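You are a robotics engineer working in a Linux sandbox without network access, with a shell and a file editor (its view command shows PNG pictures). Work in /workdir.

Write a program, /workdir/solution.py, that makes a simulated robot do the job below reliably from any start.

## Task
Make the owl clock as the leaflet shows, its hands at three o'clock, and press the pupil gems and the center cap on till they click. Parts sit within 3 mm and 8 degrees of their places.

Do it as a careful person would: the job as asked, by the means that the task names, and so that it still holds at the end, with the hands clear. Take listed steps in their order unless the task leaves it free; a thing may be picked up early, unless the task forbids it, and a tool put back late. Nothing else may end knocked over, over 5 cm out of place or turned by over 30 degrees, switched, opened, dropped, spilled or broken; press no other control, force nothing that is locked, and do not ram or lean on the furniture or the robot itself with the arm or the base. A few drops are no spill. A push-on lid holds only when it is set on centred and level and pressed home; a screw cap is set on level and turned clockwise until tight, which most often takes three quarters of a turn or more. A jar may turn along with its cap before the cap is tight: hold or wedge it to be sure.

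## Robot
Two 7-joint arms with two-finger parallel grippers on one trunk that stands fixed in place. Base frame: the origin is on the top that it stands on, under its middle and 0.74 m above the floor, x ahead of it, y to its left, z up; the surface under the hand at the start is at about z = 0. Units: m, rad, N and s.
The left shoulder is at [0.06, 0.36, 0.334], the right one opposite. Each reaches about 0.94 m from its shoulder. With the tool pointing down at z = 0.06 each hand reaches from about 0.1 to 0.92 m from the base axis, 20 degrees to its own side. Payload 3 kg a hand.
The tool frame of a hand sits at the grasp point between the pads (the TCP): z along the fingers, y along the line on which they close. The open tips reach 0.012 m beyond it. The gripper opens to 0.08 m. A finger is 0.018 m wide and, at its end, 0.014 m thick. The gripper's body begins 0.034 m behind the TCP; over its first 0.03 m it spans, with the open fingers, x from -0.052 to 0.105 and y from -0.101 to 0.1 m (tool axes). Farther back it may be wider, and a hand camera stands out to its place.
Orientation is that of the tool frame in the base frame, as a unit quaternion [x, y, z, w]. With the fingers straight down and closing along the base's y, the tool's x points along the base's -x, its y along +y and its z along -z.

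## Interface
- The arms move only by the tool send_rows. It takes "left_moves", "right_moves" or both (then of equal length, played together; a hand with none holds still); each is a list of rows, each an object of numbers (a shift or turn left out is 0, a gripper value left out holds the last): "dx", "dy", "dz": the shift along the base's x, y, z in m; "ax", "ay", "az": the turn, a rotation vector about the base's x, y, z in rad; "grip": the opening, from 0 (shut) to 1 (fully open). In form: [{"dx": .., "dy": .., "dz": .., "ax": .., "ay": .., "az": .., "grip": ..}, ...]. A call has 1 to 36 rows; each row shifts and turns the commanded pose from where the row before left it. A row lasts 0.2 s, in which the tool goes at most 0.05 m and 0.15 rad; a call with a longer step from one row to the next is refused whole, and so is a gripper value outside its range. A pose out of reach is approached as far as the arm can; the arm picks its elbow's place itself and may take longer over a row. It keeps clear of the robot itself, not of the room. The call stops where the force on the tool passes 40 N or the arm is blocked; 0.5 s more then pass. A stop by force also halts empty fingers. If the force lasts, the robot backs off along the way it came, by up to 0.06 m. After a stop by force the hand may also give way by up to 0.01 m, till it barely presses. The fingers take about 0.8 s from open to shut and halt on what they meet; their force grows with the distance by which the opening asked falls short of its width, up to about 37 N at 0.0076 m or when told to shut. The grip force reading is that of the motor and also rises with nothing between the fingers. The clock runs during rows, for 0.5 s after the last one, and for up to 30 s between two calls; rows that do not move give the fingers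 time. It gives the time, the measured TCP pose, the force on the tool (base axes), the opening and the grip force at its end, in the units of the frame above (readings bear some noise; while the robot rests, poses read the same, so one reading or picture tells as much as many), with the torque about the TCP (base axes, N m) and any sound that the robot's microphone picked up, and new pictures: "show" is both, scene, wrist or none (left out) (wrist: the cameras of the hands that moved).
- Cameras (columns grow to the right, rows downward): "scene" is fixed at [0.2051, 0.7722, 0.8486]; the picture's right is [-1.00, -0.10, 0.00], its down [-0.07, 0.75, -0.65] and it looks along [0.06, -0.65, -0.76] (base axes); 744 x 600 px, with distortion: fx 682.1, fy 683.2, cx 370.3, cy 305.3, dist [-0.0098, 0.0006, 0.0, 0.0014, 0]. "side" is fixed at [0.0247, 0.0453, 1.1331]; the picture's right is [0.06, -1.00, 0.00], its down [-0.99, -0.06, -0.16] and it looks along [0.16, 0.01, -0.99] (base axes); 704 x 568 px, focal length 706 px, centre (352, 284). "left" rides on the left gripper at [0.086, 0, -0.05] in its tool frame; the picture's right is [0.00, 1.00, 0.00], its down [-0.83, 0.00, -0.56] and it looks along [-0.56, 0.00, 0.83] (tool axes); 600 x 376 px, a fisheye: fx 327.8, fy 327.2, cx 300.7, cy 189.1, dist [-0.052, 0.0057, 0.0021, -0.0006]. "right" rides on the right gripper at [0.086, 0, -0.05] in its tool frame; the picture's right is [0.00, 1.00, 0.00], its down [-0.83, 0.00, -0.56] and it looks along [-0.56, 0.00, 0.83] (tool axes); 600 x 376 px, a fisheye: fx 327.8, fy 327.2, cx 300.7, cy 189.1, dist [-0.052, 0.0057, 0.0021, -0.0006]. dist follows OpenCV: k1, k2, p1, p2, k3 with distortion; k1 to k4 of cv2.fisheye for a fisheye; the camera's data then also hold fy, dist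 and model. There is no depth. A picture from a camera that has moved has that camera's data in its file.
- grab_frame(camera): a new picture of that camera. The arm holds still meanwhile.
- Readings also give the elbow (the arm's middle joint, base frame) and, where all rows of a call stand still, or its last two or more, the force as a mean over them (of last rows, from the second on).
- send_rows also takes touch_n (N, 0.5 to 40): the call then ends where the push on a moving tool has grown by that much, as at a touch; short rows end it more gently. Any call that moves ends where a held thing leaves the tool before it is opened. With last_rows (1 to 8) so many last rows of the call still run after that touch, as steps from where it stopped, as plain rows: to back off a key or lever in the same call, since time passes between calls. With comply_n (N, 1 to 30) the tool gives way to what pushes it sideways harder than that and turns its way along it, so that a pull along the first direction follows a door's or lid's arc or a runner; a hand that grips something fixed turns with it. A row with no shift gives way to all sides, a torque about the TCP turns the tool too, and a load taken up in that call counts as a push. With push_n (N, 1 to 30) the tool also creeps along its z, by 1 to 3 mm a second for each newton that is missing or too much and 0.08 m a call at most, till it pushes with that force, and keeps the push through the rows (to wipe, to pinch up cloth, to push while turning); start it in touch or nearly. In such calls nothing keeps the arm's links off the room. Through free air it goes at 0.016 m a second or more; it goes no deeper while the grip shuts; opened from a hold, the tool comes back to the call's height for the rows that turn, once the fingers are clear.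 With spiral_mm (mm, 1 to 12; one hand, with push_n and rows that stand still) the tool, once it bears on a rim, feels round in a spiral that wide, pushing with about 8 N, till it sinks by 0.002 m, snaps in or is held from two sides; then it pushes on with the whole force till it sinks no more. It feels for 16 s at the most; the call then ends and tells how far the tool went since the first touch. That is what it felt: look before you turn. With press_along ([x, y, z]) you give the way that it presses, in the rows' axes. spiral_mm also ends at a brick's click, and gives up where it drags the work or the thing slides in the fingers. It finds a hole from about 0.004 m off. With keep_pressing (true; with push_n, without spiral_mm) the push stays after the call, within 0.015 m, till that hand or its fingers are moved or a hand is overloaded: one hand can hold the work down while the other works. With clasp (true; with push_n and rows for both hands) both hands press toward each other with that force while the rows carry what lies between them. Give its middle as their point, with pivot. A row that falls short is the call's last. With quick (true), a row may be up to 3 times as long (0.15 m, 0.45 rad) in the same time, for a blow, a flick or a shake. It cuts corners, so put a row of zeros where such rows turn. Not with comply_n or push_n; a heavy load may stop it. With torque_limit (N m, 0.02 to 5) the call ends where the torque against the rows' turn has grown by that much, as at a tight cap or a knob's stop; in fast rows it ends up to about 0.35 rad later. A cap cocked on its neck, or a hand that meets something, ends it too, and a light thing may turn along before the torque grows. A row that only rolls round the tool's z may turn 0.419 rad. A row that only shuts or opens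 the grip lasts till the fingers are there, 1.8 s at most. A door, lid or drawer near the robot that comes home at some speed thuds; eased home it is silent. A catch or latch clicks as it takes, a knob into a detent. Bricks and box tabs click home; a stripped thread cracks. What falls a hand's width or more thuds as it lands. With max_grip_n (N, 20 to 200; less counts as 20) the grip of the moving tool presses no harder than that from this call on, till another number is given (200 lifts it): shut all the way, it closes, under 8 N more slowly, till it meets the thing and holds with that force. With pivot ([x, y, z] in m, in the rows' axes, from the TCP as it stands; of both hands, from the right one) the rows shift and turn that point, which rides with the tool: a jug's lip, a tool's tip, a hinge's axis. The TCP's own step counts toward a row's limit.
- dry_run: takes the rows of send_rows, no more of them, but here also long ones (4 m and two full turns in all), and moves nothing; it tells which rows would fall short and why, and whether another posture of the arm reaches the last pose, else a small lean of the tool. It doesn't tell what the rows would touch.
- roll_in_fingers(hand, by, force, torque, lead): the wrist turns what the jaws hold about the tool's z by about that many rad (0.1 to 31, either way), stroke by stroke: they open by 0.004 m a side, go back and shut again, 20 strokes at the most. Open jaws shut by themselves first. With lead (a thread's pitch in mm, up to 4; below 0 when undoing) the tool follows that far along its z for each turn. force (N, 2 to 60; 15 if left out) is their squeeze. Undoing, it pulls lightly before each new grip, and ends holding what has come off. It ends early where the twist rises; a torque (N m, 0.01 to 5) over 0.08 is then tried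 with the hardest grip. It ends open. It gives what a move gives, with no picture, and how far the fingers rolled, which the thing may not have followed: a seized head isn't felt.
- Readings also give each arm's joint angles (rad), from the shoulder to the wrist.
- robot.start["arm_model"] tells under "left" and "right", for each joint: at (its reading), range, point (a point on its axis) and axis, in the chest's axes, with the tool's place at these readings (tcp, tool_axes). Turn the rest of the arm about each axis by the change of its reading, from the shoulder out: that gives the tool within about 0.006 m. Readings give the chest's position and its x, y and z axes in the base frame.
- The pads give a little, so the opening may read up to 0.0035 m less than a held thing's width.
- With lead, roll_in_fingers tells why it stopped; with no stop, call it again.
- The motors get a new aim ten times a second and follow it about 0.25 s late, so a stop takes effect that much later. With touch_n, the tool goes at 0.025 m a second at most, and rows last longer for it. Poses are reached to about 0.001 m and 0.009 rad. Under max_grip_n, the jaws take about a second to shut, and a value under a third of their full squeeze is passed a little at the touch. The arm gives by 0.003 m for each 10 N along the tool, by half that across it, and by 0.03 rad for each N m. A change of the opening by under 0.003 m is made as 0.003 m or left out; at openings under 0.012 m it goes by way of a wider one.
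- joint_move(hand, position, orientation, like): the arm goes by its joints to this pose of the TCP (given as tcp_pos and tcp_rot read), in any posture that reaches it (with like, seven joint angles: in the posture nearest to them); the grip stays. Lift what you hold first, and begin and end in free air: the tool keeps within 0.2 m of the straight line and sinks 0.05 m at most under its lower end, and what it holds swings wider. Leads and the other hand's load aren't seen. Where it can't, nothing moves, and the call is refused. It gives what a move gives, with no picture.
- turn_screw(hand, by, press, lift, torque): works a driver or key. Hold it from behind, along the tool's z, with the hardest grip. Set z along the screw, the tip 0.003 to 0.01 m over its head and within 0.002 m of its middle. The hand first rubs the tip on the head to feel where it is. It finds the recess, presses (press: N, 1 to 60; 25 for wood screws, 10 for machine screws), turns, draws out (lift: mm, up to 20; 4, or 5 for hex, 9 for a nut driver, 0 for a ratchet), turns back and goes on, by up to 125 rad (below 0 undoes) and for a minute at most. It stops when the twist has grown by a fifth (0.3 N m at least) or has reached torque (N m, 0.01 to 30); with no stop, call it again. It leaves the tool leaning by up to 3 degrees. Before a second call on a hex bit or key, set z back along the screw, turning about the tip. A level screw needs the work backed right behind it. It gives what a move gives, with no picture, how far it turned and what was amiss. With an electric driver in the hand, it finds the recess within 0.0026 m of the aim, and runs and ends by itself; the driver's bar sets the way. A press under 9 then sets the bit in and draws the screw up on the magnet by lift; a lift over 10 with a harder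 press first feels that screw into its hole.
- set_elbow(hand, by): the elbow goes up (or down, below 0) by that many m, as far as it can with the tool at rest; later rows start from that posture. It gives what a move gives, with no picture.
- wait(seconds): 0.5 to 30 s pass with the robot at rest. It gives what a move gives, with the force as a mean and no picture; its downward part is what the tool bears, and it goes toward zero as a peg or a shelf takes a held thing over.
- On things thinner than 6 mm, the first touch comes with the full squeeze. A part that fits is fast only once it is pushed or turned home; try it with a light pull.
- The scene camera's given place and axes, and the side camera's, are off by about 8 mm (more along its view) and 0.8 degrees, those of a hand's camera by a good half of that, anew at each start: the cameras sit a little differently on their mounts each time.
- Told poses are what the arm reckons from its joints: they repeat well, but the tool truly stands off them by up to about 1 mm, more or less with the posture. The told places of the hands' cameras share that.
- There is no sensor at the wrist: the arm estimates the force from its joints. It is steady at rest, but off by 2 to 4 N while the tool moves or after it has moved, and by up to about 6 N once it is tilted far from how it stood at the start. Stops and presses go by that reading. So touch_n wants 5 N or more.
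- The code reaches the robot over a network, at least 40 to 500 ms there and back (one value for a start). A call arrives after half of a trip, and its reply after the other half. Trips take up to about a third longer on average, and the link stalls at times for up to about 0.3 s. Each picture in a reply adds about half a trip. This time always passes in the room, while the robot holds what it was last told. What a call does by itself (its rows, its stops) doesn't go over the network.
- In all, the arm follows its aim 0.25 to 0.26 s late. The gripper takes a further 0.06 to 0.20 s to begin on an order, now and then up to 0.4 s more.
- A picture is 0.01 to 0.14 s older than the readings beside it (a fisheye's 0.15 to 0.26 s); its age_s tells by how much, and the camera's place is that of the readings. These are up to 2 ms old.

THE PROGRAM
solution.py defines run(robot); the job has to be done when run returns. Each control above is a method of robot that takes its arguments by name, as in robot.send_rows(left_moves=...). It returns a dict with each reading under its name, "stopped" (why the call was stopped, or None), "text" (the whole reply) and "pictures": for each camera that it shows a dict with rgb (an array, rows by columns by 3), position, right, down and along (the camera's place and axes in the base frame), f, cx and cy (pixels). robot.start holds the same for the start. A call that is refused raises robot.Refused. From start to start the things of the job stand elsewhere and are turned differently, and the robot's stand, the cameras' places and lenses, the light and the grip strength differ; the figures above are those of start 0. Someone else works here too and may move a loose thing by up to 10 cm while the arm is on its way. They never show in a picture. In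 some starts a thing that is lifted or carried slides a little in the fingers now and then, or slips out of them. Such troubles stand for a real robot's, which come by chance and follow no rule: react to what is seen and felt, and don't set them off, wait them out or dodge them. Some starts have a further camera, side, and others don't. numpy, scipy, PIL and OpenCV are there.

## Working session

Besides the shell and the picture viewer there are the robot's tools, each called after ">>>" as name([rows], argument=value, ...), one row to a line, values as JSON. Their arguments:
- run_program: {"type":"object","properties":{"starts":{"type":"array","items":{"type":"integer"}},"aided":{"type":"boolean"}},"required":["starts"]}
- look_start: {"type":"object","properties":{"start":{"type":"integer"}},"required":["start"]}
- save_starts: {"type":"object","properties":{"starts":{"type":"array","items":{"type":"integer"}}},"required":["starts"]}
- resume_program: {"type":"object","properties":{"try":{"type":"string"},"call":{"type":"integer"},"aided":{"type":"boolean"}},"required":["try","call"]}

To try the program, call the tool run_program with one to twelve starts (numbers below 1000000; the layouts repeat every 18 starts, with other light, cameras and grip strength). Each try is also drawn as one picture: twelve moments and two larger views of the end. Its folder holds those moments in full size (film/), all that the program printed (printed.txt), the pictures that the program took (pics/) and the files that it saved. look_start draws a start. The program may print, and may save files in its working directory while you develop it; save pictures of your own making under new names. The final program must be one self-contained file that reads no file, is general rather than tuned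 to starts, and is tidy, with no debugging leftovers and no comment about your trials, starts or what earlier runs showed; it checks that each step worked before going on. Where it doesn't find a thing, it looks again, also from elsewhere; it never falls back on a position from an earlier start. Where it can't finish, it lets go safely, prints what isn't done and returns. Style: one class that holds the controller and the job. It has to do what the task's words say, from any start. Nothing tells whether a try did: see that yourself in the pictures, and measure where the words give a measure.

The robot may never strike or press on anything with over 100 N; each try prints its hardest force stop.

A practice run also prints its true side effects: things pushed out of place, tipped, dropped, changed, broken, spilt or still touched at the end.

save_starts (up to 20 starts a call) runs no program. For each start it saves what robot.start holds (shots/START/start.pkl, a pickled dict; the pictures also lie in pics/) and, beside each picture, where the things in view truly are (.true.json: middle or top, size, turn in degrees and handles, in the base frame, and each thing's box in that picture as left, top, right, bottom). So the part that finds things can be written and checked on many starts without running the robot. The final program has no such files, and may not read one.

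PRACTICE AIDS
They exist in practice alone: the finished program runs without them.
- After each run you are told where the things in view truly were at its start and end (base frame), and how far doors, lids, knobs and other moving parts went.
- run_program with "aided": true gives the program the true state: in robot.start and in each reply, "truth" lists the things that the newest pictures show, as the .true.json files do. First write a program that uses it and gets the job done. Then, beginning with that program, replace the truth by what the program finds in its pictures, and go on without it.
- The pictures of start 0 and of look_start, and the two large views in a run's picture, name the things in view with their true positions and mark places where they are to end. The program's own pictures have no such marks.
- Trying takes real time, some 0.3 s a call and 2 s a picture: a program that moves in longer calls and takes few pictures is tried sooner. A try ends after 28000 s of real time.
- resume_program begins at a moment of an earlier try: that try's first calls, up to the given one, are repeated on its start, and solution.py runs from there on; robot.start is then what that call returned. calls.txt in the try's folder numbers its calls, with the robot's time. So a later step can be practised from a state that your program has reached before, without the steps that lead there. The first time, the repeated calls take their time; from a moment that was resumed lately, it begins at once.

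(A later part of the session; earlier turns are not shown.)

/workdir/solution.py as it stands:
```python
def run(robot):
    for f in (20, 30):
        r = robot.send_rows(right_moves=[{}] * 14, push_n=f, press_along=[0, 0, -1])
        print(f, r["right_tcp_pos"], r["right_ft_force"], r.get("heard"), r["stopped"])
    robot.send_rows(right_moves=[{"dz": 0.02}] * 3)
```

```bash
cd /workdir && cat build.sh && wc src/*.py && cat src/10_head.py src/30_class.py
```

```text
#!/bin/bash
# usage: build.sh [dev.py]  -> solution.py
cd /workdir; cat src/[0-8]*.py > /tmp/core.py
if [ -n "$1" ]; then cat /tmp/core.py "$@" > solution.py; else cat /tmp/core.py src/9*.py > solution.py; fi
   66   564  3346 src/10_head.py
   25    94   823 src/30_class.py
   38   147  1350 src/40_geom.py
  111   871  6915 src/45_shape.py
  140  1076  9023 src/50_arm.py
  111   617  5787 src/60_move.py
  170  1199 10730 src/70_see.py
  211  1522 13438 src/75_find.py
  148  1315 10630 src/80_plan.py
  144   894  7953 src/82_look.py
  295  1907 17019 src/85_job.py
    4     3    46 src/99_run.py
 1463 10209 87060 total
"""Builds the owl clock of the leaflet, part by part, with two arms and their hand cameras."""
from collections import namedtuple
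from types import SimpleNamespace as Record

import cv2
import numpy as np
from scipy.optimize import least_squares
from scipy.sparse.csgraph import shortest_path
from scipy.spatial.transform import Rotation

MM = 0.001
UP = np.array([0.0, 0.0, 1.0])
HANDS = ("left", "right")

# The robot: tool axes with the fingers down, and the hand camera in the tool frame.
DOWN = np.diag([-1.0, 1.0, -1.0])
LENS = np.array([0.086, 0.0, -0.05])
GAZE = np.array([-0.562, 0.0, 0.827])
MOUNT_SLACK = np.array([3 * MM, 3 * MM, 6 * MM, 0.01, 0.01, 0.01])
FULL_OPENING = 0.08
TIP, PAD = 12.3 * MM, 8.5 * MM
TIP_GAP, JAW_GAP, SQUEEZE, WALL = 2 * MM, 5 * MM, 1.2 * MM, 9 * MM
PUSH_FORCE, PRESS_FORCE = 12, 20
TRAVEL_HEIGHT = 0.115
AWKWARD, CRAMPED = 7, 100
HEADINGS, PITCHES = np.arange(16) * np.pi / 8, (-0.35, -0.15, 0, 0.15, 0.3, 0.5, 0.7, 0.9)

# The room: where the leaflet, the front wall and its shelf begin, and how far the right wall and the parts
# may be from the board's middle.
LEAFLET_FOOT = 0.495
ROOM_DEPTH = 0.68
SHELF_FRONT, SHELF_BOTTOM = 0.37, 0.66
WALL_DISTANCE, TABLE_REACH = 0.71, 0.55
LEAFLET_WIDTH, LEAFLET_SLOPE = 0.42, 1.37
BOARD_TOP, DIAL_TOP = 0.009, 0.034
OWL_HOME = np.array([-0.034, 0.0, 0.0])
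BOARD_COLOUR = np.array([1.088, 1.02, 0.9], np.float32)

# How far a thing's pose may be off, along and about x, y and z: if it lies flat, if it may lie any way,
# if it is on its pegs, and (in the tool's axes) if it has slid between the fingers.
FLAT = np.array([5 * MM, 5 * MM, 0.7 * MM, 0.003, 0.003, 0.2])
ANY_WAY = np.array([5 * MM, 5 * MM, 5 * MM, 0.2, 0.2, 0.2])
PEGGED = np.array([0.4 * MM, 0.4 * MM, 3 * MM, 0.02, 0.02, 0.15])
SLIDE = np.array([3 * MM, 0.2 * MM, 3 * MM, 0.01, 0.1, 0.01])

# Colours, in a plane of log RGB that leaves out brightness: hue and its spread in degrees, least and full strength,
# and the difference between the channels below which a dark pixel counts less.
CHROMA = np.array([[0.816, 0.0], [-0.408, 0.707], [-0.408, -0.707]], np.float32)
COLOURS = {"purple": (-75, 22, 0.1, 0.28, 20), "pink": (-26, 17, 0.06, 0.2, 30), "orange": (33, 9, 0.5, 0.75, 20),
           "yellow": (53, 9, 0.35, 0.65, 20), "teal": (179, 18, 0.12, 0.32, 20), "red": (-2, 10, 0.22, 0.45, 20),
           "blue": (-145, 18, 0.1, 0.32, 12), "gold": (40, 18, 0.3, 0.9, 20)}

# The leaflet's steps, in order: the part, its place on the owl in mm (from the dial's middle, x toward the head,
# y to the left, z up), its turn in degrees, the top of its pegs, and whether it is pressed till it clicks.
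PLATE = -0.4
Step = namedtuple("Step", "name place turn peg click", defaults=(0, 8.3, False))
STEPS = (
    Step("wing", (13.9, 75.45, PLATE), -2), Step("wing", (13.9, -75.45, PLATE), 2),
    Step("foot", (-73.2, 30, PLATE)), Step("foot", (-73.2, -30, PLATE)),
    Step("beak", (72.5, 0, PLATE)),
    Step("yellow eye", (109.1, 34, PLATE), peg=17.3), Step("teal eye", (109.1, -34, PLATE), peg=17.3),
    Step("gem", (109.1, 34, PLATE + 9), peg=17.3, click=True), Step("gem", (109.1, -34, PLATE + 9), peg=17.3, click=True),
    Step("hour hand", (0, 0, 0.8), -90, 28), Step("minute hand", (0, 0, 9.8), 0, 28),
    Step("cap", (0, 0, 18.8), peg=28, click=True),
)
POINTERS = ("hour hand", "minute hand")


class OwlClock:
    """Moves the arms, reads the pictures and does the job."""

    def __init__(self, robot):
        self.robot = robot
        self.state = robot.start
        self.random = np.random.default_rng(0)
        self.arms = {hand: self.arm_model(hand) for hand in HANDS}
        self.aim = {hand: self.tool(hand) for hand in HANDS}
        self.mount = {hand: np.zeros(6) for hand in HANDS}
        self.active = None
        self.owl = None
        self.leaflet = (-1.0, 1.0)
        self.wall = -0.53
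        self.gains = {hand: np.ones(3, np.float32) for hand in HANDS}
        self.body = self.owl_shape()
        self.kinds = self.part_shapes()
        self.board = None
        self.parts = []
        self.held = None
        self.clicked = False
        self.failures = []
        self.doubted = []
```

```bash
cd /workdir && cat src/85_job.py
```

```text
    # ------------------------------------------------------------------ handling a part

    def approach(self, hand, goal, stride=0.02, touch=12):
        """Moves on till a touch, and makes up for part of what the tool stood off."""
        self.aim[hand] = self.moved(self.aim[hand], 0.6 * self.offset(self.aim[hand], self.tool(hand))[:3])
        return self.glide(hand, goal, stride, touch_n=touch)

    def push(self, hand, force, **options):
        self.send(hand, [{}] * 14, push_n=force, press_along=(-UP).tolist(), **options)

    def holding(self):
        return self.held is not None and abs(self.opening(self.active) + SQUEEZE - self.held.width) < 4 * MM

    def pick(self, part, grasp):
        """Takes the part, watching it on the way down, and lifts it; true if it is held as planned."""
        hand = grasp.hand
        if not self.reach(grasp):
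            return False
        self.jaws(hand, grasp.width + 2 * JAW_GAP)
        planned, pictures = part.pose, []
        back = UP - grasp.pose[:3, 1] * grasp.pose[2, 1]
        slack = FLAT if part.flat else ANY_WAY * [1, 1, 0.4, 0.15, 0.15, 1]
        for height in (0.06, 0.025, 0):
            goal = self.moved(part.pose @ np.linalg.inv(planned) @ grasp.pose, back * height)
            if not (self.approach(hand, goal) if pictures else self.glide(hand, goal)):
                self.failures.append((hand, grasp.pose))
                return False
            pictures.append(self.snap(hand))
            fit = self.fit_part(part, self.pose([*part.pose[:2, 3], planned[2, 3]], planned[:3, :3]), pictures, slack, (12, 6, 3, 2))
            if fit.shares[-1] < (0.5 if part.flat else 0.35) and height:
                return False
            part.pose = fit.pose
        steady = slack * [1, 1, 0.01 if part.flat else 1, 3, 3, 1]
        before = self.fit_part(part, part.pose, pictures[-1:], steady, (4, 2))
        self.jaws(hand, 0)
        picture = self.snap(hand)
        if picture.opening < 4 * MM:
            self.let_go(hand, grasp.width)
            return False
        inward = np.linalg.inv(picture.tool)
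        self.held, part.width, part.hold = part, picture.opening + SQUEEZE, inward @ part.pose if part.flat else grasp.hold
        after = self.fit_part(part, picture.tool @ part.hold, [picture], steady, (8, 5, 3, 2))
        if min(before.support, after.support) > 0.4:
            part.hold = inward @ self.moved(after.pose, part.pose[:3, 3] - before.pose[:3, 3])
        part.sight = inward @ self.fit_part(part, after.pose, [picture], SLIDE, (3, 2), picture.tool[:3, :3]).pose
        self.glide(hand, self.moved(self.aim[hand], back * 0.03), 0.01)
        self.rise(hand)
        return self.holding() and abs(part.width - grasp.width) < 3 * MM

    def let_go(self, hand, width):
        """Stops bearing down, opens the fingers a little from this width and lifts them clear."""
        if self.held:
            self.held.pose, self.held = self.tool(hand) @ self.held.hold, None
        self.glide(hand, self.moved(self.aim[hand], UP * max(self.offset(self.aim[hand], self.tool(hand))[2], 0)))
        self.jaws(hand, width + 2 * JAW_GAP)
        self.glide(hand, self.moved(self.aim[hand], UP * 0.049), 0.025)

    def follow_hold(self, picture):
        """Measures whether the held part has slid in the fingers, and takes that into account; true if it has.

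        Of a gem or the cap only two short edges show between the fingers, so both must have moved.
        """
        part = self.held
        expected, axes = picture.tool @ part.sight, picture.tool[:3, :3]
        if part.kind.small:
            misses = self.fit_part(part, expected, [picture], SLIDE / 100, (4,), axes).misses
            if (misses < 2.5).sum() > 0.3 * len(misses):
                return False
        fit = self.fit_part(part, expected, [picture], SLIDE, (14, 8, 4, 2), axes)
        sight = np.linalg.inv(picture.tool) @ fit.pose
        ray = (part.sight[:3, 3] - LENS) / np.linalg.norm(part.sight[:3, 3] - LENS)
        slid = self.offset(self.moved(part.sight, part.sight[:3, :3] @ part.kind.middle), self.moved(sight, sight[:3, :3] @ part.kind.middle))
        plain = np.r_[slid[:3] - 0.65 * ray * (ray @ slid[:3]), slid[3:] * part.kind.area ** 0.5 * 0.4]
        if fit.support < 0.55 or np.linalg.norm(plain) < 0.9 * MM:
            return False
        part.hold, part.sight = sight @ np.linalg.inv(part.sight) @ part.hold, sight
        return True

    def lay(self, step):
        """Lays the held part down on a clear place of the board or, failing that, on whatever is under it."""
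        hand, part = self.active, self.held
        for _ in range(5):
            ways = self.ways(hand, self.layings(part, part, step, self.clearings(part))) if self.holding() else []
            if ways and self.reach(ways[0]) and self.holding():
                picture = self.snap(hand)
                if not self.follow_hold(picture) and self.glide(hand, self.moved(ways[0].pose, UP * 0.05), 0.02):
                    self.approach(hand, self.moved(ways[0].pose, UP * 0.01))
                    self.approach(hand, self.moved(ways[0].pose, -UP * 2 * MM), 0.003, 6)
                    if self.offset(ways[0].pose, self.tool(hand))[2] < 8 * MM:
                        break
                    self.failures.append((hand, ways[0].pose))
        else:
            if self.holding():
                self.approach(hand, self.moved(self.aim[hand], UP * (TIP - self.aim[hand][2, 3])), touch=8)
        self.let_go(hand, part.width)

    def put_on(self, step):
        """Sets the held part on its pegs, pushes it home and lets go; true if it went there."""
        hand, part = self.active, self.held
        for _ in range(1 if part.kind.small else 4):
            ways = self.ways(hand, self.seatings(part, part, step)) if self.holding() else []
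            if ways and self.reach(ways[0]) and self.insert(step, np.linalg.inv(self.owl) @ ways[0].pose @ part.hold):
                self.let_go(hand, part.width)
                return True
        return False

    def insert(self, step, seat):
        """Lines the held part up with a seat on the owl, by eye and if need be by feel, and pushes it down there."""
        hand, part, pictures = self.active, self.held, []
        entry = step.peg * MM - seat[2, 3]

        def tool(height):
            return self.moved(self.owl @ seat @ np.linalg.inv(part.hold), UP * height)

        def short():
            return self.offset(tool(0), self.tool(hand))[2]

        for height in (0.05, entry + 0.014):
            if not self.glide(hand, tool(height), 0.02) or not self.holding():
                return False
            pictures.append(self.snap(hand))
            if self.follow_hold(pictures[-1]) and part.kind.small:
                return False
            if not self.fit_owl(pictures, self.owl):
                self.find_owl()
                return False
        self.clicked = False
        for height in (entry + 0.007, entry + 0.002):
            if not self.approach(hand, tool(height)) and (self.state["stopped"] or not self.holding()):
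                return False
        self.approach(hand, tool(-1.5 * MM), 0.003, 10)
        for again in (False, True):
            if again and self.holding() and short() > 4 * MM and not self.clicked:
                self.push(hand, PUSH_FORCE, spiral_mm=3.5)
            if self.holding() and not (self.clicked if step.click else short() < 2 * MM):
                self.push(hand, PRESS_FORCE if step.click and short() < 4.5 * MM else PUSH_FORCE)
        if self.holding() and (self.clicked or short() < 2.5 * MM):
            return True
        self.glide(hand, self.moved(self.aim[hand], UP * (entry + 0.015)), 0.015)
        return False

    def hover(self, place, headings):
        """Brings a hand over a place, fingers down and with one of these headings; its pose at that place, or None."""
        poses = self.stances(headings, 0)
        poses[:, :3, 3] = place
        options = [Record(pose=pose, cost=0.1 * (1 + pose[0, 0])) for pose in poses]
        ways = [way for hand in HANDS for way in self.ways(hand, options)]
        way = min(ways, key=lambda way: way.total + (way.hand != self.active), default=None)
        return way.pose if way and self.reach(way) else None

    def press(self, part, step):
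        """Presses a part on its seat with the shut fingertips till it clicks, if they feel it there."""
        top = self.placed(self.owl @ self.seat(step), UP * (part.kind.skin[:, 2].max() + TIP))
        for _ in range(2):
            pose = None if self.clicked else self.hover(top, HEADINGS)
            if pose is not None:
                self.jaws(self.active, 0)
                self.approach(self.active, self.moved(pose, UP * 8 * MM))
                self.approach(self.active, self.moved(pose, -UP * 4 * MM), 0.003, 8)
                if self.offset(pose, self.tool(self.active))[2] > -2 * MM:
                    self.push(self.active, PUSH_FORCE)
                    self.push(self.active, PUSH_FORCE + PRESS_FORCE)
                self.glide(self.active, self.moved(self.aim[self.active], UP * 0.049), 0.025)

    def guide(self, place, headings, width, moves):
        """Grips an upright hub or shaft from above, takes it through these shifts and turns, and lets go."""
        pose = self.hover(place, headings)
        if pose is not None:
            self.jaws(self.active, width + 2 * JAW_GAP)
            if self.glide(self.active, self.moved(pose, UP * 0.035), 0.02) and self.approach(self.active, pose):
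                self.jaws(self.active, 0)
                all(self.glide(self.active, self.moved(pose, shift, UP * turn), 0.005, touch_n=20) for shift, turn in moves)
            self.let_go(self.active, width)

    def set_time(self):
        """Turns the clock hands that are on the shaft, by the flats of their hubs, till they point where they should."""
        stack = [part for step in STEPS for part in self.parts if part.step is step and not any(step.place[:2])]
        pointers, pictures = [part for part in stack if part.name in POINTERS], []
        for _ in range(10 * bool(pointers)):
            pictures = list(filter(None, [self.look(self.owl[:3, 3], 0.18, unlike=pictures, slant=0.15)]))
            if not pictures or not all([self.seated(part, part.step, pictures[0]) for part in pointers]):
                continue
            part = next((part for part in pointers if abs(part.askew) > 0.07), None)
            if part is None:
                break
            headings = self.heading(part.pose) + part.askew + HEADINGS[1::2]
            if part is not pointers[-1]:
                headings = headings[np.abs(np.cos(headings - self.heading(pointers[-1].pose) - pointers[-1].askew)) > 0.85]
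            lift = UP * 1.5 * MM * (part is stack[-1])
            self.guide(self.placed(part.pose, UP * (3.3 * MM + TIP)), headings, 18 * MM, [(lift, 0), (lift, -np.clip(part.askew, -1, 1))])

    def make_room(self, points):
        """Slides the owl by its shaft, if it overhangs these points, to where it leaves them and the loose parts free."""
        cell, corner = 2 * MM, self.owl[:2, 3] - 0.5
        gaps = cv2.distanceTransform(1 - self.plan_view(self.body[0][1], self.owl, cell, corner, (500, 500)), cv2.DIST_L2, 5) * cell

        def gap(points, shift):
            cells = np.clip((points[:, :2] - shift[:2] - corner) / cell, 0, 499).astype(int)
            return min(gaps[cells[:, 0], cells[:, 1]].min(), 0.025)

        skins = [self.placed(part.pose, part.kind.skin) for part in self.parts if not part.step]
        home = (self.placed(self.board.pose, OWL_HOME) - self.owl[:3, 3]) * [1, 1, 0]
        shift = max(home + self.solid(self.lattice(np.arange(-45, 20, 15), np.arange(-45, 50, 15)), 0),
                    key=lambda shift: 3 * gap(points, shift) + sum(gap(skin, shift) for skin in skins) - 0.1 * np.linalg.norm(shift - home))
        overhangs = gap(points, 0 * shift) < 0.012 and points[:, 2].min() < DIAL_TOP - WALL
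        if not overhangs or np.linalg.norm(shift) < 0.012 or self.find_owl() is None:
            return False
        self.guide(self.placed(self.owl, UP * (20 * MM + TIP)), HEADINGS, 8 * MM, [(shift, 0)])
        return self.find_owl() is not None

    def drag(self, part, step):
        """Slides a part that no grasp fits to a better place, under the shut fingertips; false if there is no way to."""
        start, terrain, ends = part.pose, self.terrain(part.pose[:3, 3], part), []
        for shift in self.solid(self.circle(55, count=12), 0):
            track = np.array([self.moved(start, shift * share) for share in np.linspace(0.15, 1.15, 8)])
            if self.headroom(terrain, track, part.kind.skin, MM).min() > -2 * MM:
                part.pose = self.moved(start, shift)
                grasp = self.plan(part, step, 2)
                ends.append((grasp.total if grasp else 10, shift))
        part.pose = start
        heading, pitch, roll = self.lattice(HEADINGS, PITCHES, [0, -0.25, 0.25]).T
        poses = self.stances(heading, pitch, roll)
        edge = np.c_[-PAD * np.sign(pitch), -PAD * np.sign(roll), np.full(len(poses), TIP)]
        poses[:, :3, 3] = self.placed(start, UP * WALL) - np.einsum("nij,nj->ni", poses[:, :3, :3], edge)
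        for _, shift in sorted(ends, key=lambda end: end[0])[:4]:
            after = poses + self.pose(shift) - np.eye(4)
            free = np.flatnonzero(np.minimum(*[self.gripper_room(terrain, at, -JAW_GAP) for at in (poses, after)]) > 3 * MM)
            ways = [way for hand in HANDS * bool(len(free)) for way in self.ways(hand, [
                Record(pose=poses[k], cost=strain + abs(pitch[k]) + 2 * abs(roll[k]))
                for k, strain in zip(free, self.postures(hand, after[free])[1]) if np.isfinite(strain)])]
            way = min(ways, key=lambda way: way.total, default=None)
            if way and self.reach(way):
                self.jaws(way.hand, 0)
                self.glide(way.hand, self.moved(way.pose, UP * 0.025), 0.02)
                self.approach(way.hand, self.moved(way.pose, -UP * 2 * MM), 0.004, 6)
                rows = self.rows(way.hand, self.moved(self.aim[way.hand], shift), 0.004)
                self.send(way.hand, rows, push_n=8, press_along=(-UP).tolist())
                self.rise(way.hand)
                part.pose = self.moved(start, shift)
                return True
        return False

    # ------------------------------------------------------------------ the job

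    def do_step(self, step):
        """Brings one part to its seat, by way of the board if need be; true once it is seen there."""
        near, detour = self.owl[:3, 3], 2.0
        for _ in range(14):
            if not self.loose(step.name):
                self.search(step.name, near)
            if not self.loose(step.name):
                return False
            goal = self.placed(self.owl, self.seat(step)[:3, 3])
            part = min(self.loose(step.name), key=lambda part: np.linalg.norm(part.pose[:3, 3] - goal))
            found = self.inspect(part)
            grasp = self.plan(part, step, detour) if found else None
            if grasp is None or grasp.total > AWKWARD:
                if self.make_room(self.placed(part.pose, part.kind.skin)) or found and self.drag(part, step):
                    grasp = None
            if grasp and self.pick(part, grasp) and grasp.final and self.put_on(step):
                if step.click and not self.clicked:
                    self.press(part, step)
                part.fast = self.clicked or not step.click
                if self.confirm(part, step):
                    return True
            elif self.held:
                self.lay(step)
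                detour += 2
            near = part.pose[:3, 3]
        return False

    def unfinished(self):
        """The steps whose parts have not clicked, or that no view of the owl shows truly on their seats."""
        unseen, pictures = [part for part in self.parts if part.step], []
        for _ in range(4):
            if unseen:
                picture = self.look(unseen[0].pose[:3, 3], 0.2, unlike=pictures, slant=0.5)
                pictures += filter(None, [picture])
                unseen = [part for part in unseen if not self.seated(part, part.step, picture)]
        done = [part.step for part in self.parts
                if part.step and part.fast and abs(part.askew) < 0.12 and all(part is not other for other in unseen)]
        return [step for step in STEPS if step not in done]

    def build(self):
        """Does the leaflet's steps in their order, checks the clock and takes the hands away."""
        if self.survey():
            for step in STEPS:
                if not self.do_step(step):
                    break
                self.set_time()
        left = self.unfinished()
        print("Not done: " + ", ".join(step.name for step in left) if left else "The owl clock is made.")
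        for hand in HANDS:
            self.park(hand)
```

```bash
cd /workdir && cat src/40_geom.py src/45_shape.py src/50_arm.py src/60_move.py
```

```text
    # ------------------------------------------------------------------ poses

    @staticmethod
    def pose(place=(0, 0, 0), axes=np.eye(3)):
        """The 4 x 4 pose with this origin and these axes."""
        pose = np.eye(4)
        pose[:3, :3], pose[:3, 3] = axes, place
        return pose

    @staticmethod
    def turn(x=0.0, y=0.0, z=0.0):
        return Rotation.from_rotvec([x, y, z]).as_matrix()

    @staticmethod
    def placed(pose, points):
        return np.asarray(points) @ pose[:3, :3].T + pose[:3, 3]

    @staticmethod
    def heading(pose):
        return np.arctan2(pose[1, 0], pose[0, 0])

    @staticmethod
    def lean(pose):
        return np.arccos(np.clip(pose[2, 2], -1, 1))

    def moved(self, pose, shift, turn=(0, 0, 0)):
        """The pose shifted along, and turned on the spot about, the base's axes."""
        return self.pose(pose[:3, 3] + shift, self.turn(*turn) @ pose[:3, :3])

    def laid(self, pose, level):
        """The pose brought to a level, and to lie flat."""
        return self.pose([*pose[:2, 3], level], self.turn(z=self.heading(pose)))

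    @staticmethod
    def offset(start, end):
        """The shift and the turn, in base axes, that lead from one pose to another."""
        return np.r_[end[:3, 3] - start[:3, 3], Rotation.from_matrix(end[:3, :3] @ start[:3, :3].T).as_rotvec()]

    # ------------------------------------------------------------------ shapes, built of convex solids

    @staticmethod
    def circle(radius, x=0.0, y=0.0, count=40):
        angle = np.arange(count) * 2 * np.pi / count
        return np.c_[np.cos(angle), np.sin(angle)] * radius + [x, y]

    @staticmethod
    def box(x0, x1, y0, y1):
        return np.array([[x0, y0], [x1, y0], [x1, y1], [x0, y1]], float)

    @staticmethod
    def solid(outline, *levels):
        """The corners, in metres, of an outline given in millimetres at these heights."""
        return np.vstack([np.c_[outline, np.full(len(outline), level)] for level in levels]) * MM

    @staticmethod
    def cloud(solids):
        """Points along the edges of these solids."""
        return np.vstack([np.linspace(corners, np.roll(corners, 1, 0), 1 + 70 // len(corners), False).reshape(-1, 3)
                          for corners in solids])

    @staticmethod
    def lattice(*values):
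        """Every combination of these values, one in a row."""
        return np.stack(np.meshgrid(*values, indexing="ij"), -1).reshape(-1, len(values))

    def plan_view(self, solids, pose, cell, corner, shape):
        """The cells of a grid (rows along x, columns along y) that these solids cover."""
        mask = np.zeros(shape, np.uint8)
        for solid in solids:
            cells = (self.placed(pose, solid)[:, 1::-1] - corner[::-1]) / cell
            cv2.fillConvexPoly(mask, cv2.convexHull(np.round(8 * cells).astype(np.int32)), 1, shift=3)
        return mask

    def fingers(self, opening):
        """Both fingers in the tool frame, each as a tip and a shank."""
        gap = opening / 2 / MM
        tip = np.vstack([self.solid(self.box(-9, 9, gap, gap + 12), 10), self.solid(self.box(-10, 10, gap, gap + 18), -10)])
        shank = np.vstack([self.solid(self.box(-10, 10, gap + 3, gap + 18), -10), self.solid(self.box(-11, 11, gap + 3, gap + 27), -45)])
        return [solid * [1, side, 1] for solid in (tip, shank) for side in (1, -1)]

    def owl_shape(self):
        """The body as layers of (look, solids), about the dial's middle, with x toward the head."""
        circle, box, solid = self.circle, self.box, self.solid

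        def peg(x, y, height):
            return np.vstack([solid(circle(2.9, x, y, 16), PLATE, height - 1.5), solid(circle(1.4, x, y, 16), height)])

        ear = np.vstack([[[143, 38], [120, 71]], circle(3, 157.4, 68.7, 12)])
        branch = np.vstack([circle(6, x, y, 16) for x in (-84.9, -71) for y in (53.9, -53.9)])
        plate = [circle([95.4, 91.8], 10, 0, 72), [[60, 70], [143, 71.5], [143, -71.5], [60, -70]], ear, ear * [1, -1], branch]
        ticks = [solid(box(45.1, 49.9, -half, half), 0) @ self.turn(z=hour * np.pi / 6)
                 for hour, half in enumerate([1.25, 0.75, 0.75] * 4)]
        pegs = [peg(78, 0, 8.3), peg(67, 0, 8.3)] + [
            peg(x, side * y, height) for side in (1, -1)
            for x, y, height in ((109.1, 34, 17.3), (35.9, 74.7, 8.3), (-8.1, 76.2, 8.3), (-73.2, 39, 8.3), (-73.2, 21, 8.3))]
        return [("dark", [solid(outline, PLATE - 9, PLATE) for outline in plate]), ("light", [solid(circle(52.1, count=72), 0)]),
                ("dark", ticks), ("light", pegs), ("dark", [solid(circle(5.9), 0, 0.8), peg(0, 0, 28)])]

    def part_shapes(self):
        """The kinds of part, each about the middle of its holes at its underside, as it lies on the owl.

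        A grip is a pair of opposite places on the part's side, in millimetres; a rough one only serves to move it about,
        as does the one across its faces. A small part has a blind hole; a sided one has another outline when upside down.
        """
        circle, solid = self.circle, self.solid

        def kind(look, solids, holes, grips, face=None, rough=(), round=False, small=False, sided=False):
            model = [(look, face or solids)]
            model += [("black" if small else "dark", [solid(circle(3.35, *at, 24), level) for at in holes])
                      for level in (-0.1, 9)[:2 - small]]
            cloud = self.cloud(face or solids)
            plan = self.plan_view(face or solids, np.eye(4), MM, (-0.06, -0.06), (120, 120))
            middle = np.r_[(np.argwhere(plan).mean(0) - 60) * MM, cloud[:, 2].mean()]
            walls = [[np.linspace([*place, 0.5], [*place, 8.5], 10) for place in grip] for grip in (*grips, *rough)]
            walls += [[np.linspace([0, -4, level], [0, 4, level], 10) for level in (0, 9)]] * (not small)
            return Record(look=look, solids=solids, model=model, cloud=cloud, skin=self.cloud(solids), middle=middle,
                          area=plan.sum() * MM ** 2, walls=np.array(walls) * MM, true_grips=len(grips),
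                          round=round, small=small, sided=sided)

        def across(radius):
            return [(place, -place) for place in circle(radius, count=16)[:8]]

        def clock_hand(look, root, tip):
            blade = [[5, root], [tip - 6, 3], [tip, 0], [tip - 6, -3], [5, -root]]
            return kind(look, [solid(circle(9), 0, 9), solid(blade, 0, 1.6)], [(0, 0)], across(8.6)[1::2],
                        rough=across(9.2)[::2], sided=True)

        def eye(look):
            return kind(look, [solid(circle(26), 0, 9)], [(0, 0)], across(26), [solid(circle(20), 9)], round=True)

        cos, sin = circle(1, count=64).T
        wing = np.c_[53.85 * cos - 4, sin * (15.8 + 4.7 * cos)]
        foot = [np.vstack([circle(4, x, y, 16) for x in (4, -5) for y in (14, -14)])] + [circle(6.3, -8.9, y, 24) for y in (-11.8, 0, 11.8)]
        askew = [((-3.6 + x, y), (-3.6 - x, -y)) for x, side in ((14, 5), (13, 13), (7, 18)) for y in (side, -side)]
        beak = [[16.25, 0], [9.5, 11.75], [1.6, 11.75], [-18.15, 0], [1.6, -11.75], [9.5, -11.75]]
        gem = np.vstack([solid(circle(radius), level) for radius, level in ((8.8, 0), (9.2, 8.7), (5, 13.1))])
        cap = np.vstack([solid(circle(radius), level) for radius, level in ((7.8, 0), (7.8, 8.8), (7, 12.2), (4.8, 13.5), (2, 14.4))])
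        return {
            "wing": kind("purple", [solid(wing, 0, 9)], [(22, 0), (-22, 0)], [((8, 16.45), (8, -16.45))]),
            "foot": kind("pink", [solid(outline, 0, 9) for outline in foot], [(0, 9), (0, -9)],
                         [((8, 0), (-15.2, 0)), ((-3, 18), (-3, -18))], rough=askew),
            "beak": kind("orange", [solid(beak, 0, 9)], [(5.5, 0), (-5.5, 0)],
                         [((5.5, 11.75), (5.5, -11.75))], rough=[((9.5, 11.75), (-3, -9)), ((9.5, -11.75), (-3, 9))]),
            "yellow eye": eye("yellow"), "teal eye": eye("teal"),
            "hour hand": clock_hand("red", 3.7, 30), "minute hand": clock_hand("blue", 3.2, 44),
            "cap": kind("gold", [cap], [(0, 0)], across(8), round=True, small=True, sided=True),
            "gem": kind("dark", [gem], [(0, 0)], across(9.2), round=True, small=True, sided=True),
        }

    # ------------------------------------------------------------------ the arms' geometry

    @staticmethod
    def balls(start, end, count, radius, guard=0.0):
        """A row of balls: centre, radius, and the radius by which the robot keeps them off its arms' bases."""
        return [(*centre, radius, radius + guard) for centre in np.linspace(start, end, count)]

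    @staticmethod
    def other(hand):
        return HANDS[hand == "left"]

    def arm_model(self, hand):
        """Joint axes of an arm, and balls that cover its links."""
        told = self.robot.start["arm_model"][hand]
        chest = np.array(self.robot.start["chest position"])
        point, axis = np.array(told["point"]) + chest, np.array(told["axis"])
        axis /= np.linalg.norm(axis, axis=1)[:, None]
        tool = self.pose(told["tcp"] + chest, Rotation.from_matrix(np.array(told["tool_axes"]).T).as_matrix())
        shoulder, upper, elbow, wrist = point[1:5]
        fore = axis[4] * np.sign(axis[4] @ (wrist - elbow))
        x, y = shoulder[:2]

        def on_tool(start, end, *size):
            return self.balls(*self.placed(tool, [start, end]), *size)

        links = {
            0: self.balls(shoulder - 0.062 * axis[1], shoulder + 0.062 * axis[1], 3, 0.07),
            2: self.balls(0.7 * shoulder + 0.3 * upper, upper, 4, 0.06)
            + self.balls(elbow - 0.055 * axis[3], elbow + 0.055 * axis[3], 3, 0.058),
            4: self.balls(wrist - 0.35 * fore, wrist - 0.2 * fore, 3, 0.06)
            + self.balls(wrist - 0.13 * fore, wrist, 3, 0.045),
            5: self.balls(wrist - 0.07 * axis[5], wrist + 0.07 * axis[5], 3, 0.05, 0.008)
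            + on_tool((0, 0, -0.215), (0, 0, -0.215), 1, 0.052),
            6: on_tool((0, 0, -0.17), (0, 0, -0.125), 2, 0.048) + on_tool((0, -0.07, -0.068), (0, 0.07, -0.068), 5, 0.036, 0.008)
            + on_tool((0.055, 0, -0.11), (0.092, 0, -0.06), 3, 0.024, -0.02),
        }
        base = (self.balls((x, y, 0.19), (x, y, 0.26), 2, 0.066) + self.balls((x, y, 0.06), (x - 0.08, y, 0.06), 2, 0.09)
                + self.balls((x, y, 0.13), (x, y, 0.13), 1, 0.082) + self.balls((x - 0.11, y - 0.05, 0), (x - 0.11, y + 0.05, 0), 2, 0.06))
        return Record(point=point, axis=axis, tool=tool, rest=np.array(told["at"]), range=np.array(told["range"]),
                      balls=np.vstack(list(links.values())), base=np.array(base),
                      link=np.concatenate([[joint] * len(balls) for joint, balls in links.items()]))

    def link_poses(self, hand, angles):
        """How far each link has moved from its start, for many postures at once: turns and shifts."""
        arm = self.arms[hand]
        turn, shift, turns, shifts = np.tile(np.eye(3), (len(angles), 1, 1)), np.zeros((len(angles), 3)), [], []
        for joint in range(7):
            own = Rotation.from_rotvec((angles[:, joint] - arm.rest[joint])[:, None] * arm.axis[joint]).as_matrix()
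            shift = shift + np.einsum("nij,nj->ni", turn, arm.point[joint] - own @ arm.point[joint])
            turn = turn @ own
            turns.append(turn)
            shifts.append(shift)
        return np.stack(turns, 1), np.stack(shifts, 1)

    def tool_at(self, hand, angles):
        turns, shifts = self.link_poses(hand, angles[None])
        return self.pose(shifts[0, 6], turns[0, 6]) @ self.arms[hand].tool

    def solve(self, hand, poses, angles, steps=40):
        """Joint angles for many tool poses, by damped steps from the given ones, and which of them arrive."""
        arm = self.arms[hand]
        low, high = arm.range[:, 0] + 0.05, arm.range[:, 1] - 0.05
        for _ in range(steps):
            turns, shifts = self.link_poses(hand, angles)
            tip = turns[:, 6] @ arm.tool[:3, 3] + shifts[:, 6]
            twist = Rotation.from_matrix(poses[:, :3, :3] @ (turns[:, 6] @ arm.tool[:3, :3]).transpose(0, 2, 1))
            error = np.c_[poses[:, :3, 3] - tip, 0.3 * twist.as_rotvec()]
            axes = np.einsum("nkij,kj->nki", turns, arm.axis)
            levers = tip[:, None] - np.einsum("nkij,kj->nki", turns, arm.point) - shifts
            slope = np.concatenate([np.cross(axes, levers), 0.3 * axes], 2)
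            pull = np.einsum("nki,ni->nk", slope, error)
            slope *= ~((angles <= low) & (pull < 0) | (angles >= high) & (pull > 0))[..., None]
            step = (slope @ np.linalg.solve(slope.transpose(0, 2, 1) @ slope + 3e-4 * np.eye(6), error[..., None]))[..., 0]
            angles = np.clip(angles + step / np.maximum(1, 2 * np.abs(step).max(1))[:, None], low, high)
        return angles, np.linalg.norm(error, axis=1) < MM

    def covering(self, hand, angles):
        """The balls that cover an arm for many postures."""
        arm = self.arms[hand]
        turns, shifts = self.link_poses(hand, angles)
        centres = np.einsum("nkij,kj->nki", turns[:, arm.link], arm.balls[:, :3]) + shifts[:, arm.link]
        return np.concatenate([centres, np.tile(arm.balls[:, 3:], (len(angles), 1, 1))], 2)

    def clearance(self, hand, angles, idle=None, floor=-0.03):
        """The arm's distance from the robot, the leaflet, the walls and the level `floor`, for many postures."""
        def gap(these, those, guarded=True):
            apart = np.linalg.norm(these[:, :, None, :3] - those[..., None, :, :3], axis=-1)
            return (apart - these[:, :, None, 3 + guarded] - those[..., None, :, 3]).min((1, 2))

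        arm, partner = self.arms[hand], self.other(hand)
        balls = self.covering(hand, angles).astype(np.float32)
        idle = self.joints(partner) if idle is None else idle
        mast = (self.balls((0, 0, 0.025), (0, 0, 0.025), 1, 0.05) + self.balls((0.05, 0, 0.088), (-0.08, 0, 0.088), 5, 0.028)
                + self.balls((0, 0, 0.12), (-0.13, 0, 0.83), 16, 0.026) + self.balls((-0.13, -0.08, 0.88), (-0.13, 0.08, 0.88), 3, 0.07))
        around = np.vstack([self.arms[partner].base, self.covering(partner, idle[None])[0]]).astype(np.float32)
        x, y, z, radius, _ = balls.transpose(2, 0, 1)
        leaflet = np.maximum(0.808 * (LEAFLET_FOOT - x) + 0.589 * z, np.maximum(self.leaflet[0] - y, y - self.leaflet[1]))
        walls = np.minimum(np.minimum(ROOM_DEPTH - x, y - self.wall), np.maximum(SHELF_FRONT - x, SHELF_BOTTOM - z))
        room = np.minimum(np.minimum(leaflet, walls) + 0.015, z - floor) - radius
        return np.min([gap(balls[:, arm.link > 0], np.float32(mast), False), gap(balls[:, arm.link > 0], around),
                       gap(balls[:, arm.link >= 4], arm.base), gap(balls[:, arm.link >= 5], balls[:, arm.link <= 2]),
                       room[:, arm.link > 0].min(1)], 0)

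    def rest_posture(self, hand):
        """The arm drawn up and turned away from the work, as far as the wall lets it."""
        for away, twist in ((-1.2, 0), (-1.2, 0.8), (-0.4, 0), (-0.15, 0), (0, 0)):
            angles = np.array([away, -0.6, twist, 2.6, 0.0, 1.14, -np.pi / 2])
            balls = self.covering(hand, angles[None])[0]
            if (balls[:, 1] - balls[:, 3]).min() > self.wall + 0.05:
                break
        return angles

    def strain(self, hand, angles):
        """How awkward postures are: twisted, near a joint's end, or near something; from CRAMPED on, too near."""
        arm = self.arms[hand]
        spare = np.minimum(angles - arm.range[:, 0], arm.range[:, 1] - angles)
        room = self.clearance(hand, angles, self.rest_posture(self.other(hand)))
        return (angles ** 2 @ [0.03, 0.05, 0.2, 0, 0.15, 0, 0.01] + 4 * np.maximum(0.25 - spare, 0).sum(1)
                + 90 * np.maximum(0.045 - room, 0) + CRAMPED * (room < 0.015))

    def postures(self, hand, poses, seeds=8):
        """The easiest posture for each tool pose, and its strain: infinite where there is none."""
        arm = self.arms[hand]
        side = arm.axis[0, 2]
        bearing = np.arctan2(*(poses[:, :3, 3] - arm.point[0]).T[1::-1])
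        roll = side * (bearing - np.arctan2(-poses[:, 0, 1], poses[:, 1, 1]))
        best, least = np.tile([0.0, 0.2, 0.0, 2.4, 0.0, 0.5, 0.0], (len(poses), 1)), np.full(len(poses), np.inf)
        best[:, 0], best[:, 6] = side * bearing, (roll + 1.25 * np.pi) % (2 * np.pi) - 1.25 * np.pi
        chosen = np.arange(len(poses))
        for widest in (1.3, 0.9):
            spread = np.tile(np.linspace(0, widest, seeds), len(chosen))[:, None] * [0.8, 0.4, 1, 0.2, 1.6, 0.4, 1.6]
            start = np.repeat(best[chosen], seeds, 0) + spread * self.random.normal(size=spread.shape)
            angles, arrived = self.solve(hand, np.repeat(poses[chosen], seeds, 0), np.clip(start, *arm.range.T))
            cost = np.where(arrived, self.strain(hand, angles), np.inf).reshape(-1, seeds)
            best[chosen], least[chosen] = angles[cost.argmin(1) + seeds * np.arange(len(chosen))], cost.min(1)
            chosen = np.flatnonzero((least > 1.5) & (least < CRAMPED + AWKWARD))
            if least.min() < 0.7 or not len(chosen):
                break
        return best, np.where(least < CRAMPED, least, np.inf)

    # ------------------------------------------------------------------ moving

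    def tool(self, hand):
        return self.pose(self.state[hand + "_tcp_pos"], Rotation.from_quat(self.state[hand + "_tcp_rot"]).as_matrix())

    def joints(self, hand):
        return np.array(self.state[hand + "_joint angles"])

    def opening(self, hand):
        return self.state[hand + "_opening"]

    def note(self, reply):
        """Keeps a call's readings, and whether a click was heard."""
        self.state = reply
        self.clicked |= any(sound in str(reply.get("heard")) for sound in ("snap", "click"))

    def rows(self, hand, goal, stride=0.04):
        """Rows that lead the commanded pose straight to the goal."""
        way = self.offset(self.aim[hand], goal)
        count = int(min(36, max(np.linalg.norm(way[:3]) / stride, np.linalg.norm(way[3:]) / 0.12) + 1))
        return [dict(zip(("dx", "dy", "dz", "ax", "ay", "az"), map(float, way / count)))] * count

    def send(self, hand, rows, goal=None, **options):
        """Plays rows; true if they ran through and the tool stands at the goal."""
        self.note(self.robot.send_rows(**{hand + "_moves": rows}, **options))
        arrived = (goal is not None and not self.state["stopped"]
                   and np.linalg.norm(self.offset(self.tool(hand), goal) * [1, 1, 1, 0.1, 0.1, 0.1]) < 4 * MM)
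        self.aim[hand] = goal if arrived else self.tool(hand)
        return arrived

    def glide(self, hand, goal, stride=0.04, **options):
        return self.send(hand, self.rows(hand, goal, stride), goal, **options)

    def jaws(self, hand, width, **options):
        self.send(hand, [{"grip": float(np.clip(width / FULL_OPENING, 0, 1))}], self.aim[hand], **options)

    def route(self, hand, goal):
        """Postures that lead the arm to the goal on clear straight lines in joint space; none if there is no way."""
        start = self.joints(hand)
        ends = np.array([start, goal])
        lifted = [self.moved(self.tool_at(hand, angles), shift) for angles in ends
                  for shift in ((0, 0, 0.06), (0.05, 0, 0.15), (0.12, 0, 0.1))]
        near = self.solve(hand, np.array(lifted), np.repeat(ends, 3, 0))[0]
        between = start + (goal - start) * self.random.uniform(0, 1, (150, 7)) + self.random.normal(0, 0.4, (150, 7)) - [0, 0.3, 0, 0.3, 0, 0, 0]
        nodes = np.vstack([ends, near, np.clip(between, *(self.arms[hand].range + [0.1, -0.1]).T)])
        room = self.clearance(hand, nodes, floor=0.05)
        needed = min(0.03, room[0] - 0.004, room[1] - 0.004)
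        nodes = nodes[room > needed]
        length = np.linalg.norm((nodes[:, None] - nodes) * [1, 1, 1, 1, 0.5, 0.5, 0.2], axis=2) + 0.5
        lowest = min(TRAVEL_HEIGHT, self.tool(hand)[2, 3], self.tool_at(hand, goal)[2, 3]) - 0.012
        for _ in range(300):
            distance, previous = shortest_path(length, indices=1, return_predecessors=True)
            if np.isinf(distance[0]):
                break
            path = [0]
            while path[-1] != 1:
                path.append(previous[path[-1]])
            for a, b in zip(path, path[1:]):
                line = np.linspace(nodes[a], nodes[b], int(12 * length[a, b]))
                turns, shifts = self.link_poses(hand, line)
                height = (turns[:, 6] @ self.arms[hand].tool[:3, 3] + shifts[:, 6])[:, 2]
                if self.clearance(hand, line, floor=0.05).min() < needed or height.min() < lowest:
                    length[a, b] = length[b, a] = np.inf
                    break
            else:
                return list(nodes[path[1:]])
        return []

    def hop(self, hand, angles, halvings=2):
        """A short move by the joints or, where the robot refuses that, in halves and in the end by rows."""
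        pose = self.tool_at(hand, angles)
        try:
            self.note(self.robot.joint_move(hand=hand, position=pose[:3, 3].tolist(), like=angles.tolist(),
                                            orientation=Rotation.from_matrix(pose[:3, :3]).as_quat().tolist()))
        except self.robot.Refused:
            if not halvings:
                return self.glide(hand, pose)
            return all(self.hop(hand, end, halvings - 1) for end in ((self.joints(hand) + angles) / 2, angles))
        self.aim[hand] = self.tool(hand) if self.state["stopped"] else pose
        return not self.state["stopped"]

    def swing(self, hand, goal):
        """Takes the arm to a posture through free air; false if it doesn't get there."""
        path = self.route(hand, goal) or self.route(hand, goal)
        for node in path:
            start = self.joints(hand)
            pieces = int(np.abs((node - start) * [1, 1, 1, 1, 0.7, 0.7, 0.2]).max() / 1.1) + 1
            if not all(self.hop(hand, angles) for angles in np.linspace(start, node, pieces + 1)[1:]):
                return False
        return bool(path)

    def rise(self, hand):
        """Lifts the tool straight up to the height at which it travels."""
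        if self.aim[hand][2, 3] < TRAVEL_HEIGHT - 0.005:
            self.glide(hand, self.moved(self.aim[hand], UP * (TRAVEL_HEIGHT - self.aim[hand][2, 3])), 0.025)

    def park(self, hand):
        self.rise(hand)
        if np.abs(self.joints(hand) - self.rest_posture(hand)).max() > 0.3:
            self.swing(hand, self.rest_posture(hand))

    def reach(self, way):
        """Brings an arm to the posture in which a way begins, with the other arm parked; remembers a failure."""
        self.park(self.other(way.hand))
        self.active = way.hand
        self.rise(way.hand)
        arrived = self.swing(way.hand, way.above)
        if not arrived and (self.held is None or self.holding()):
            self.failures.append((way.hand, way.pose))
        return arrived
```

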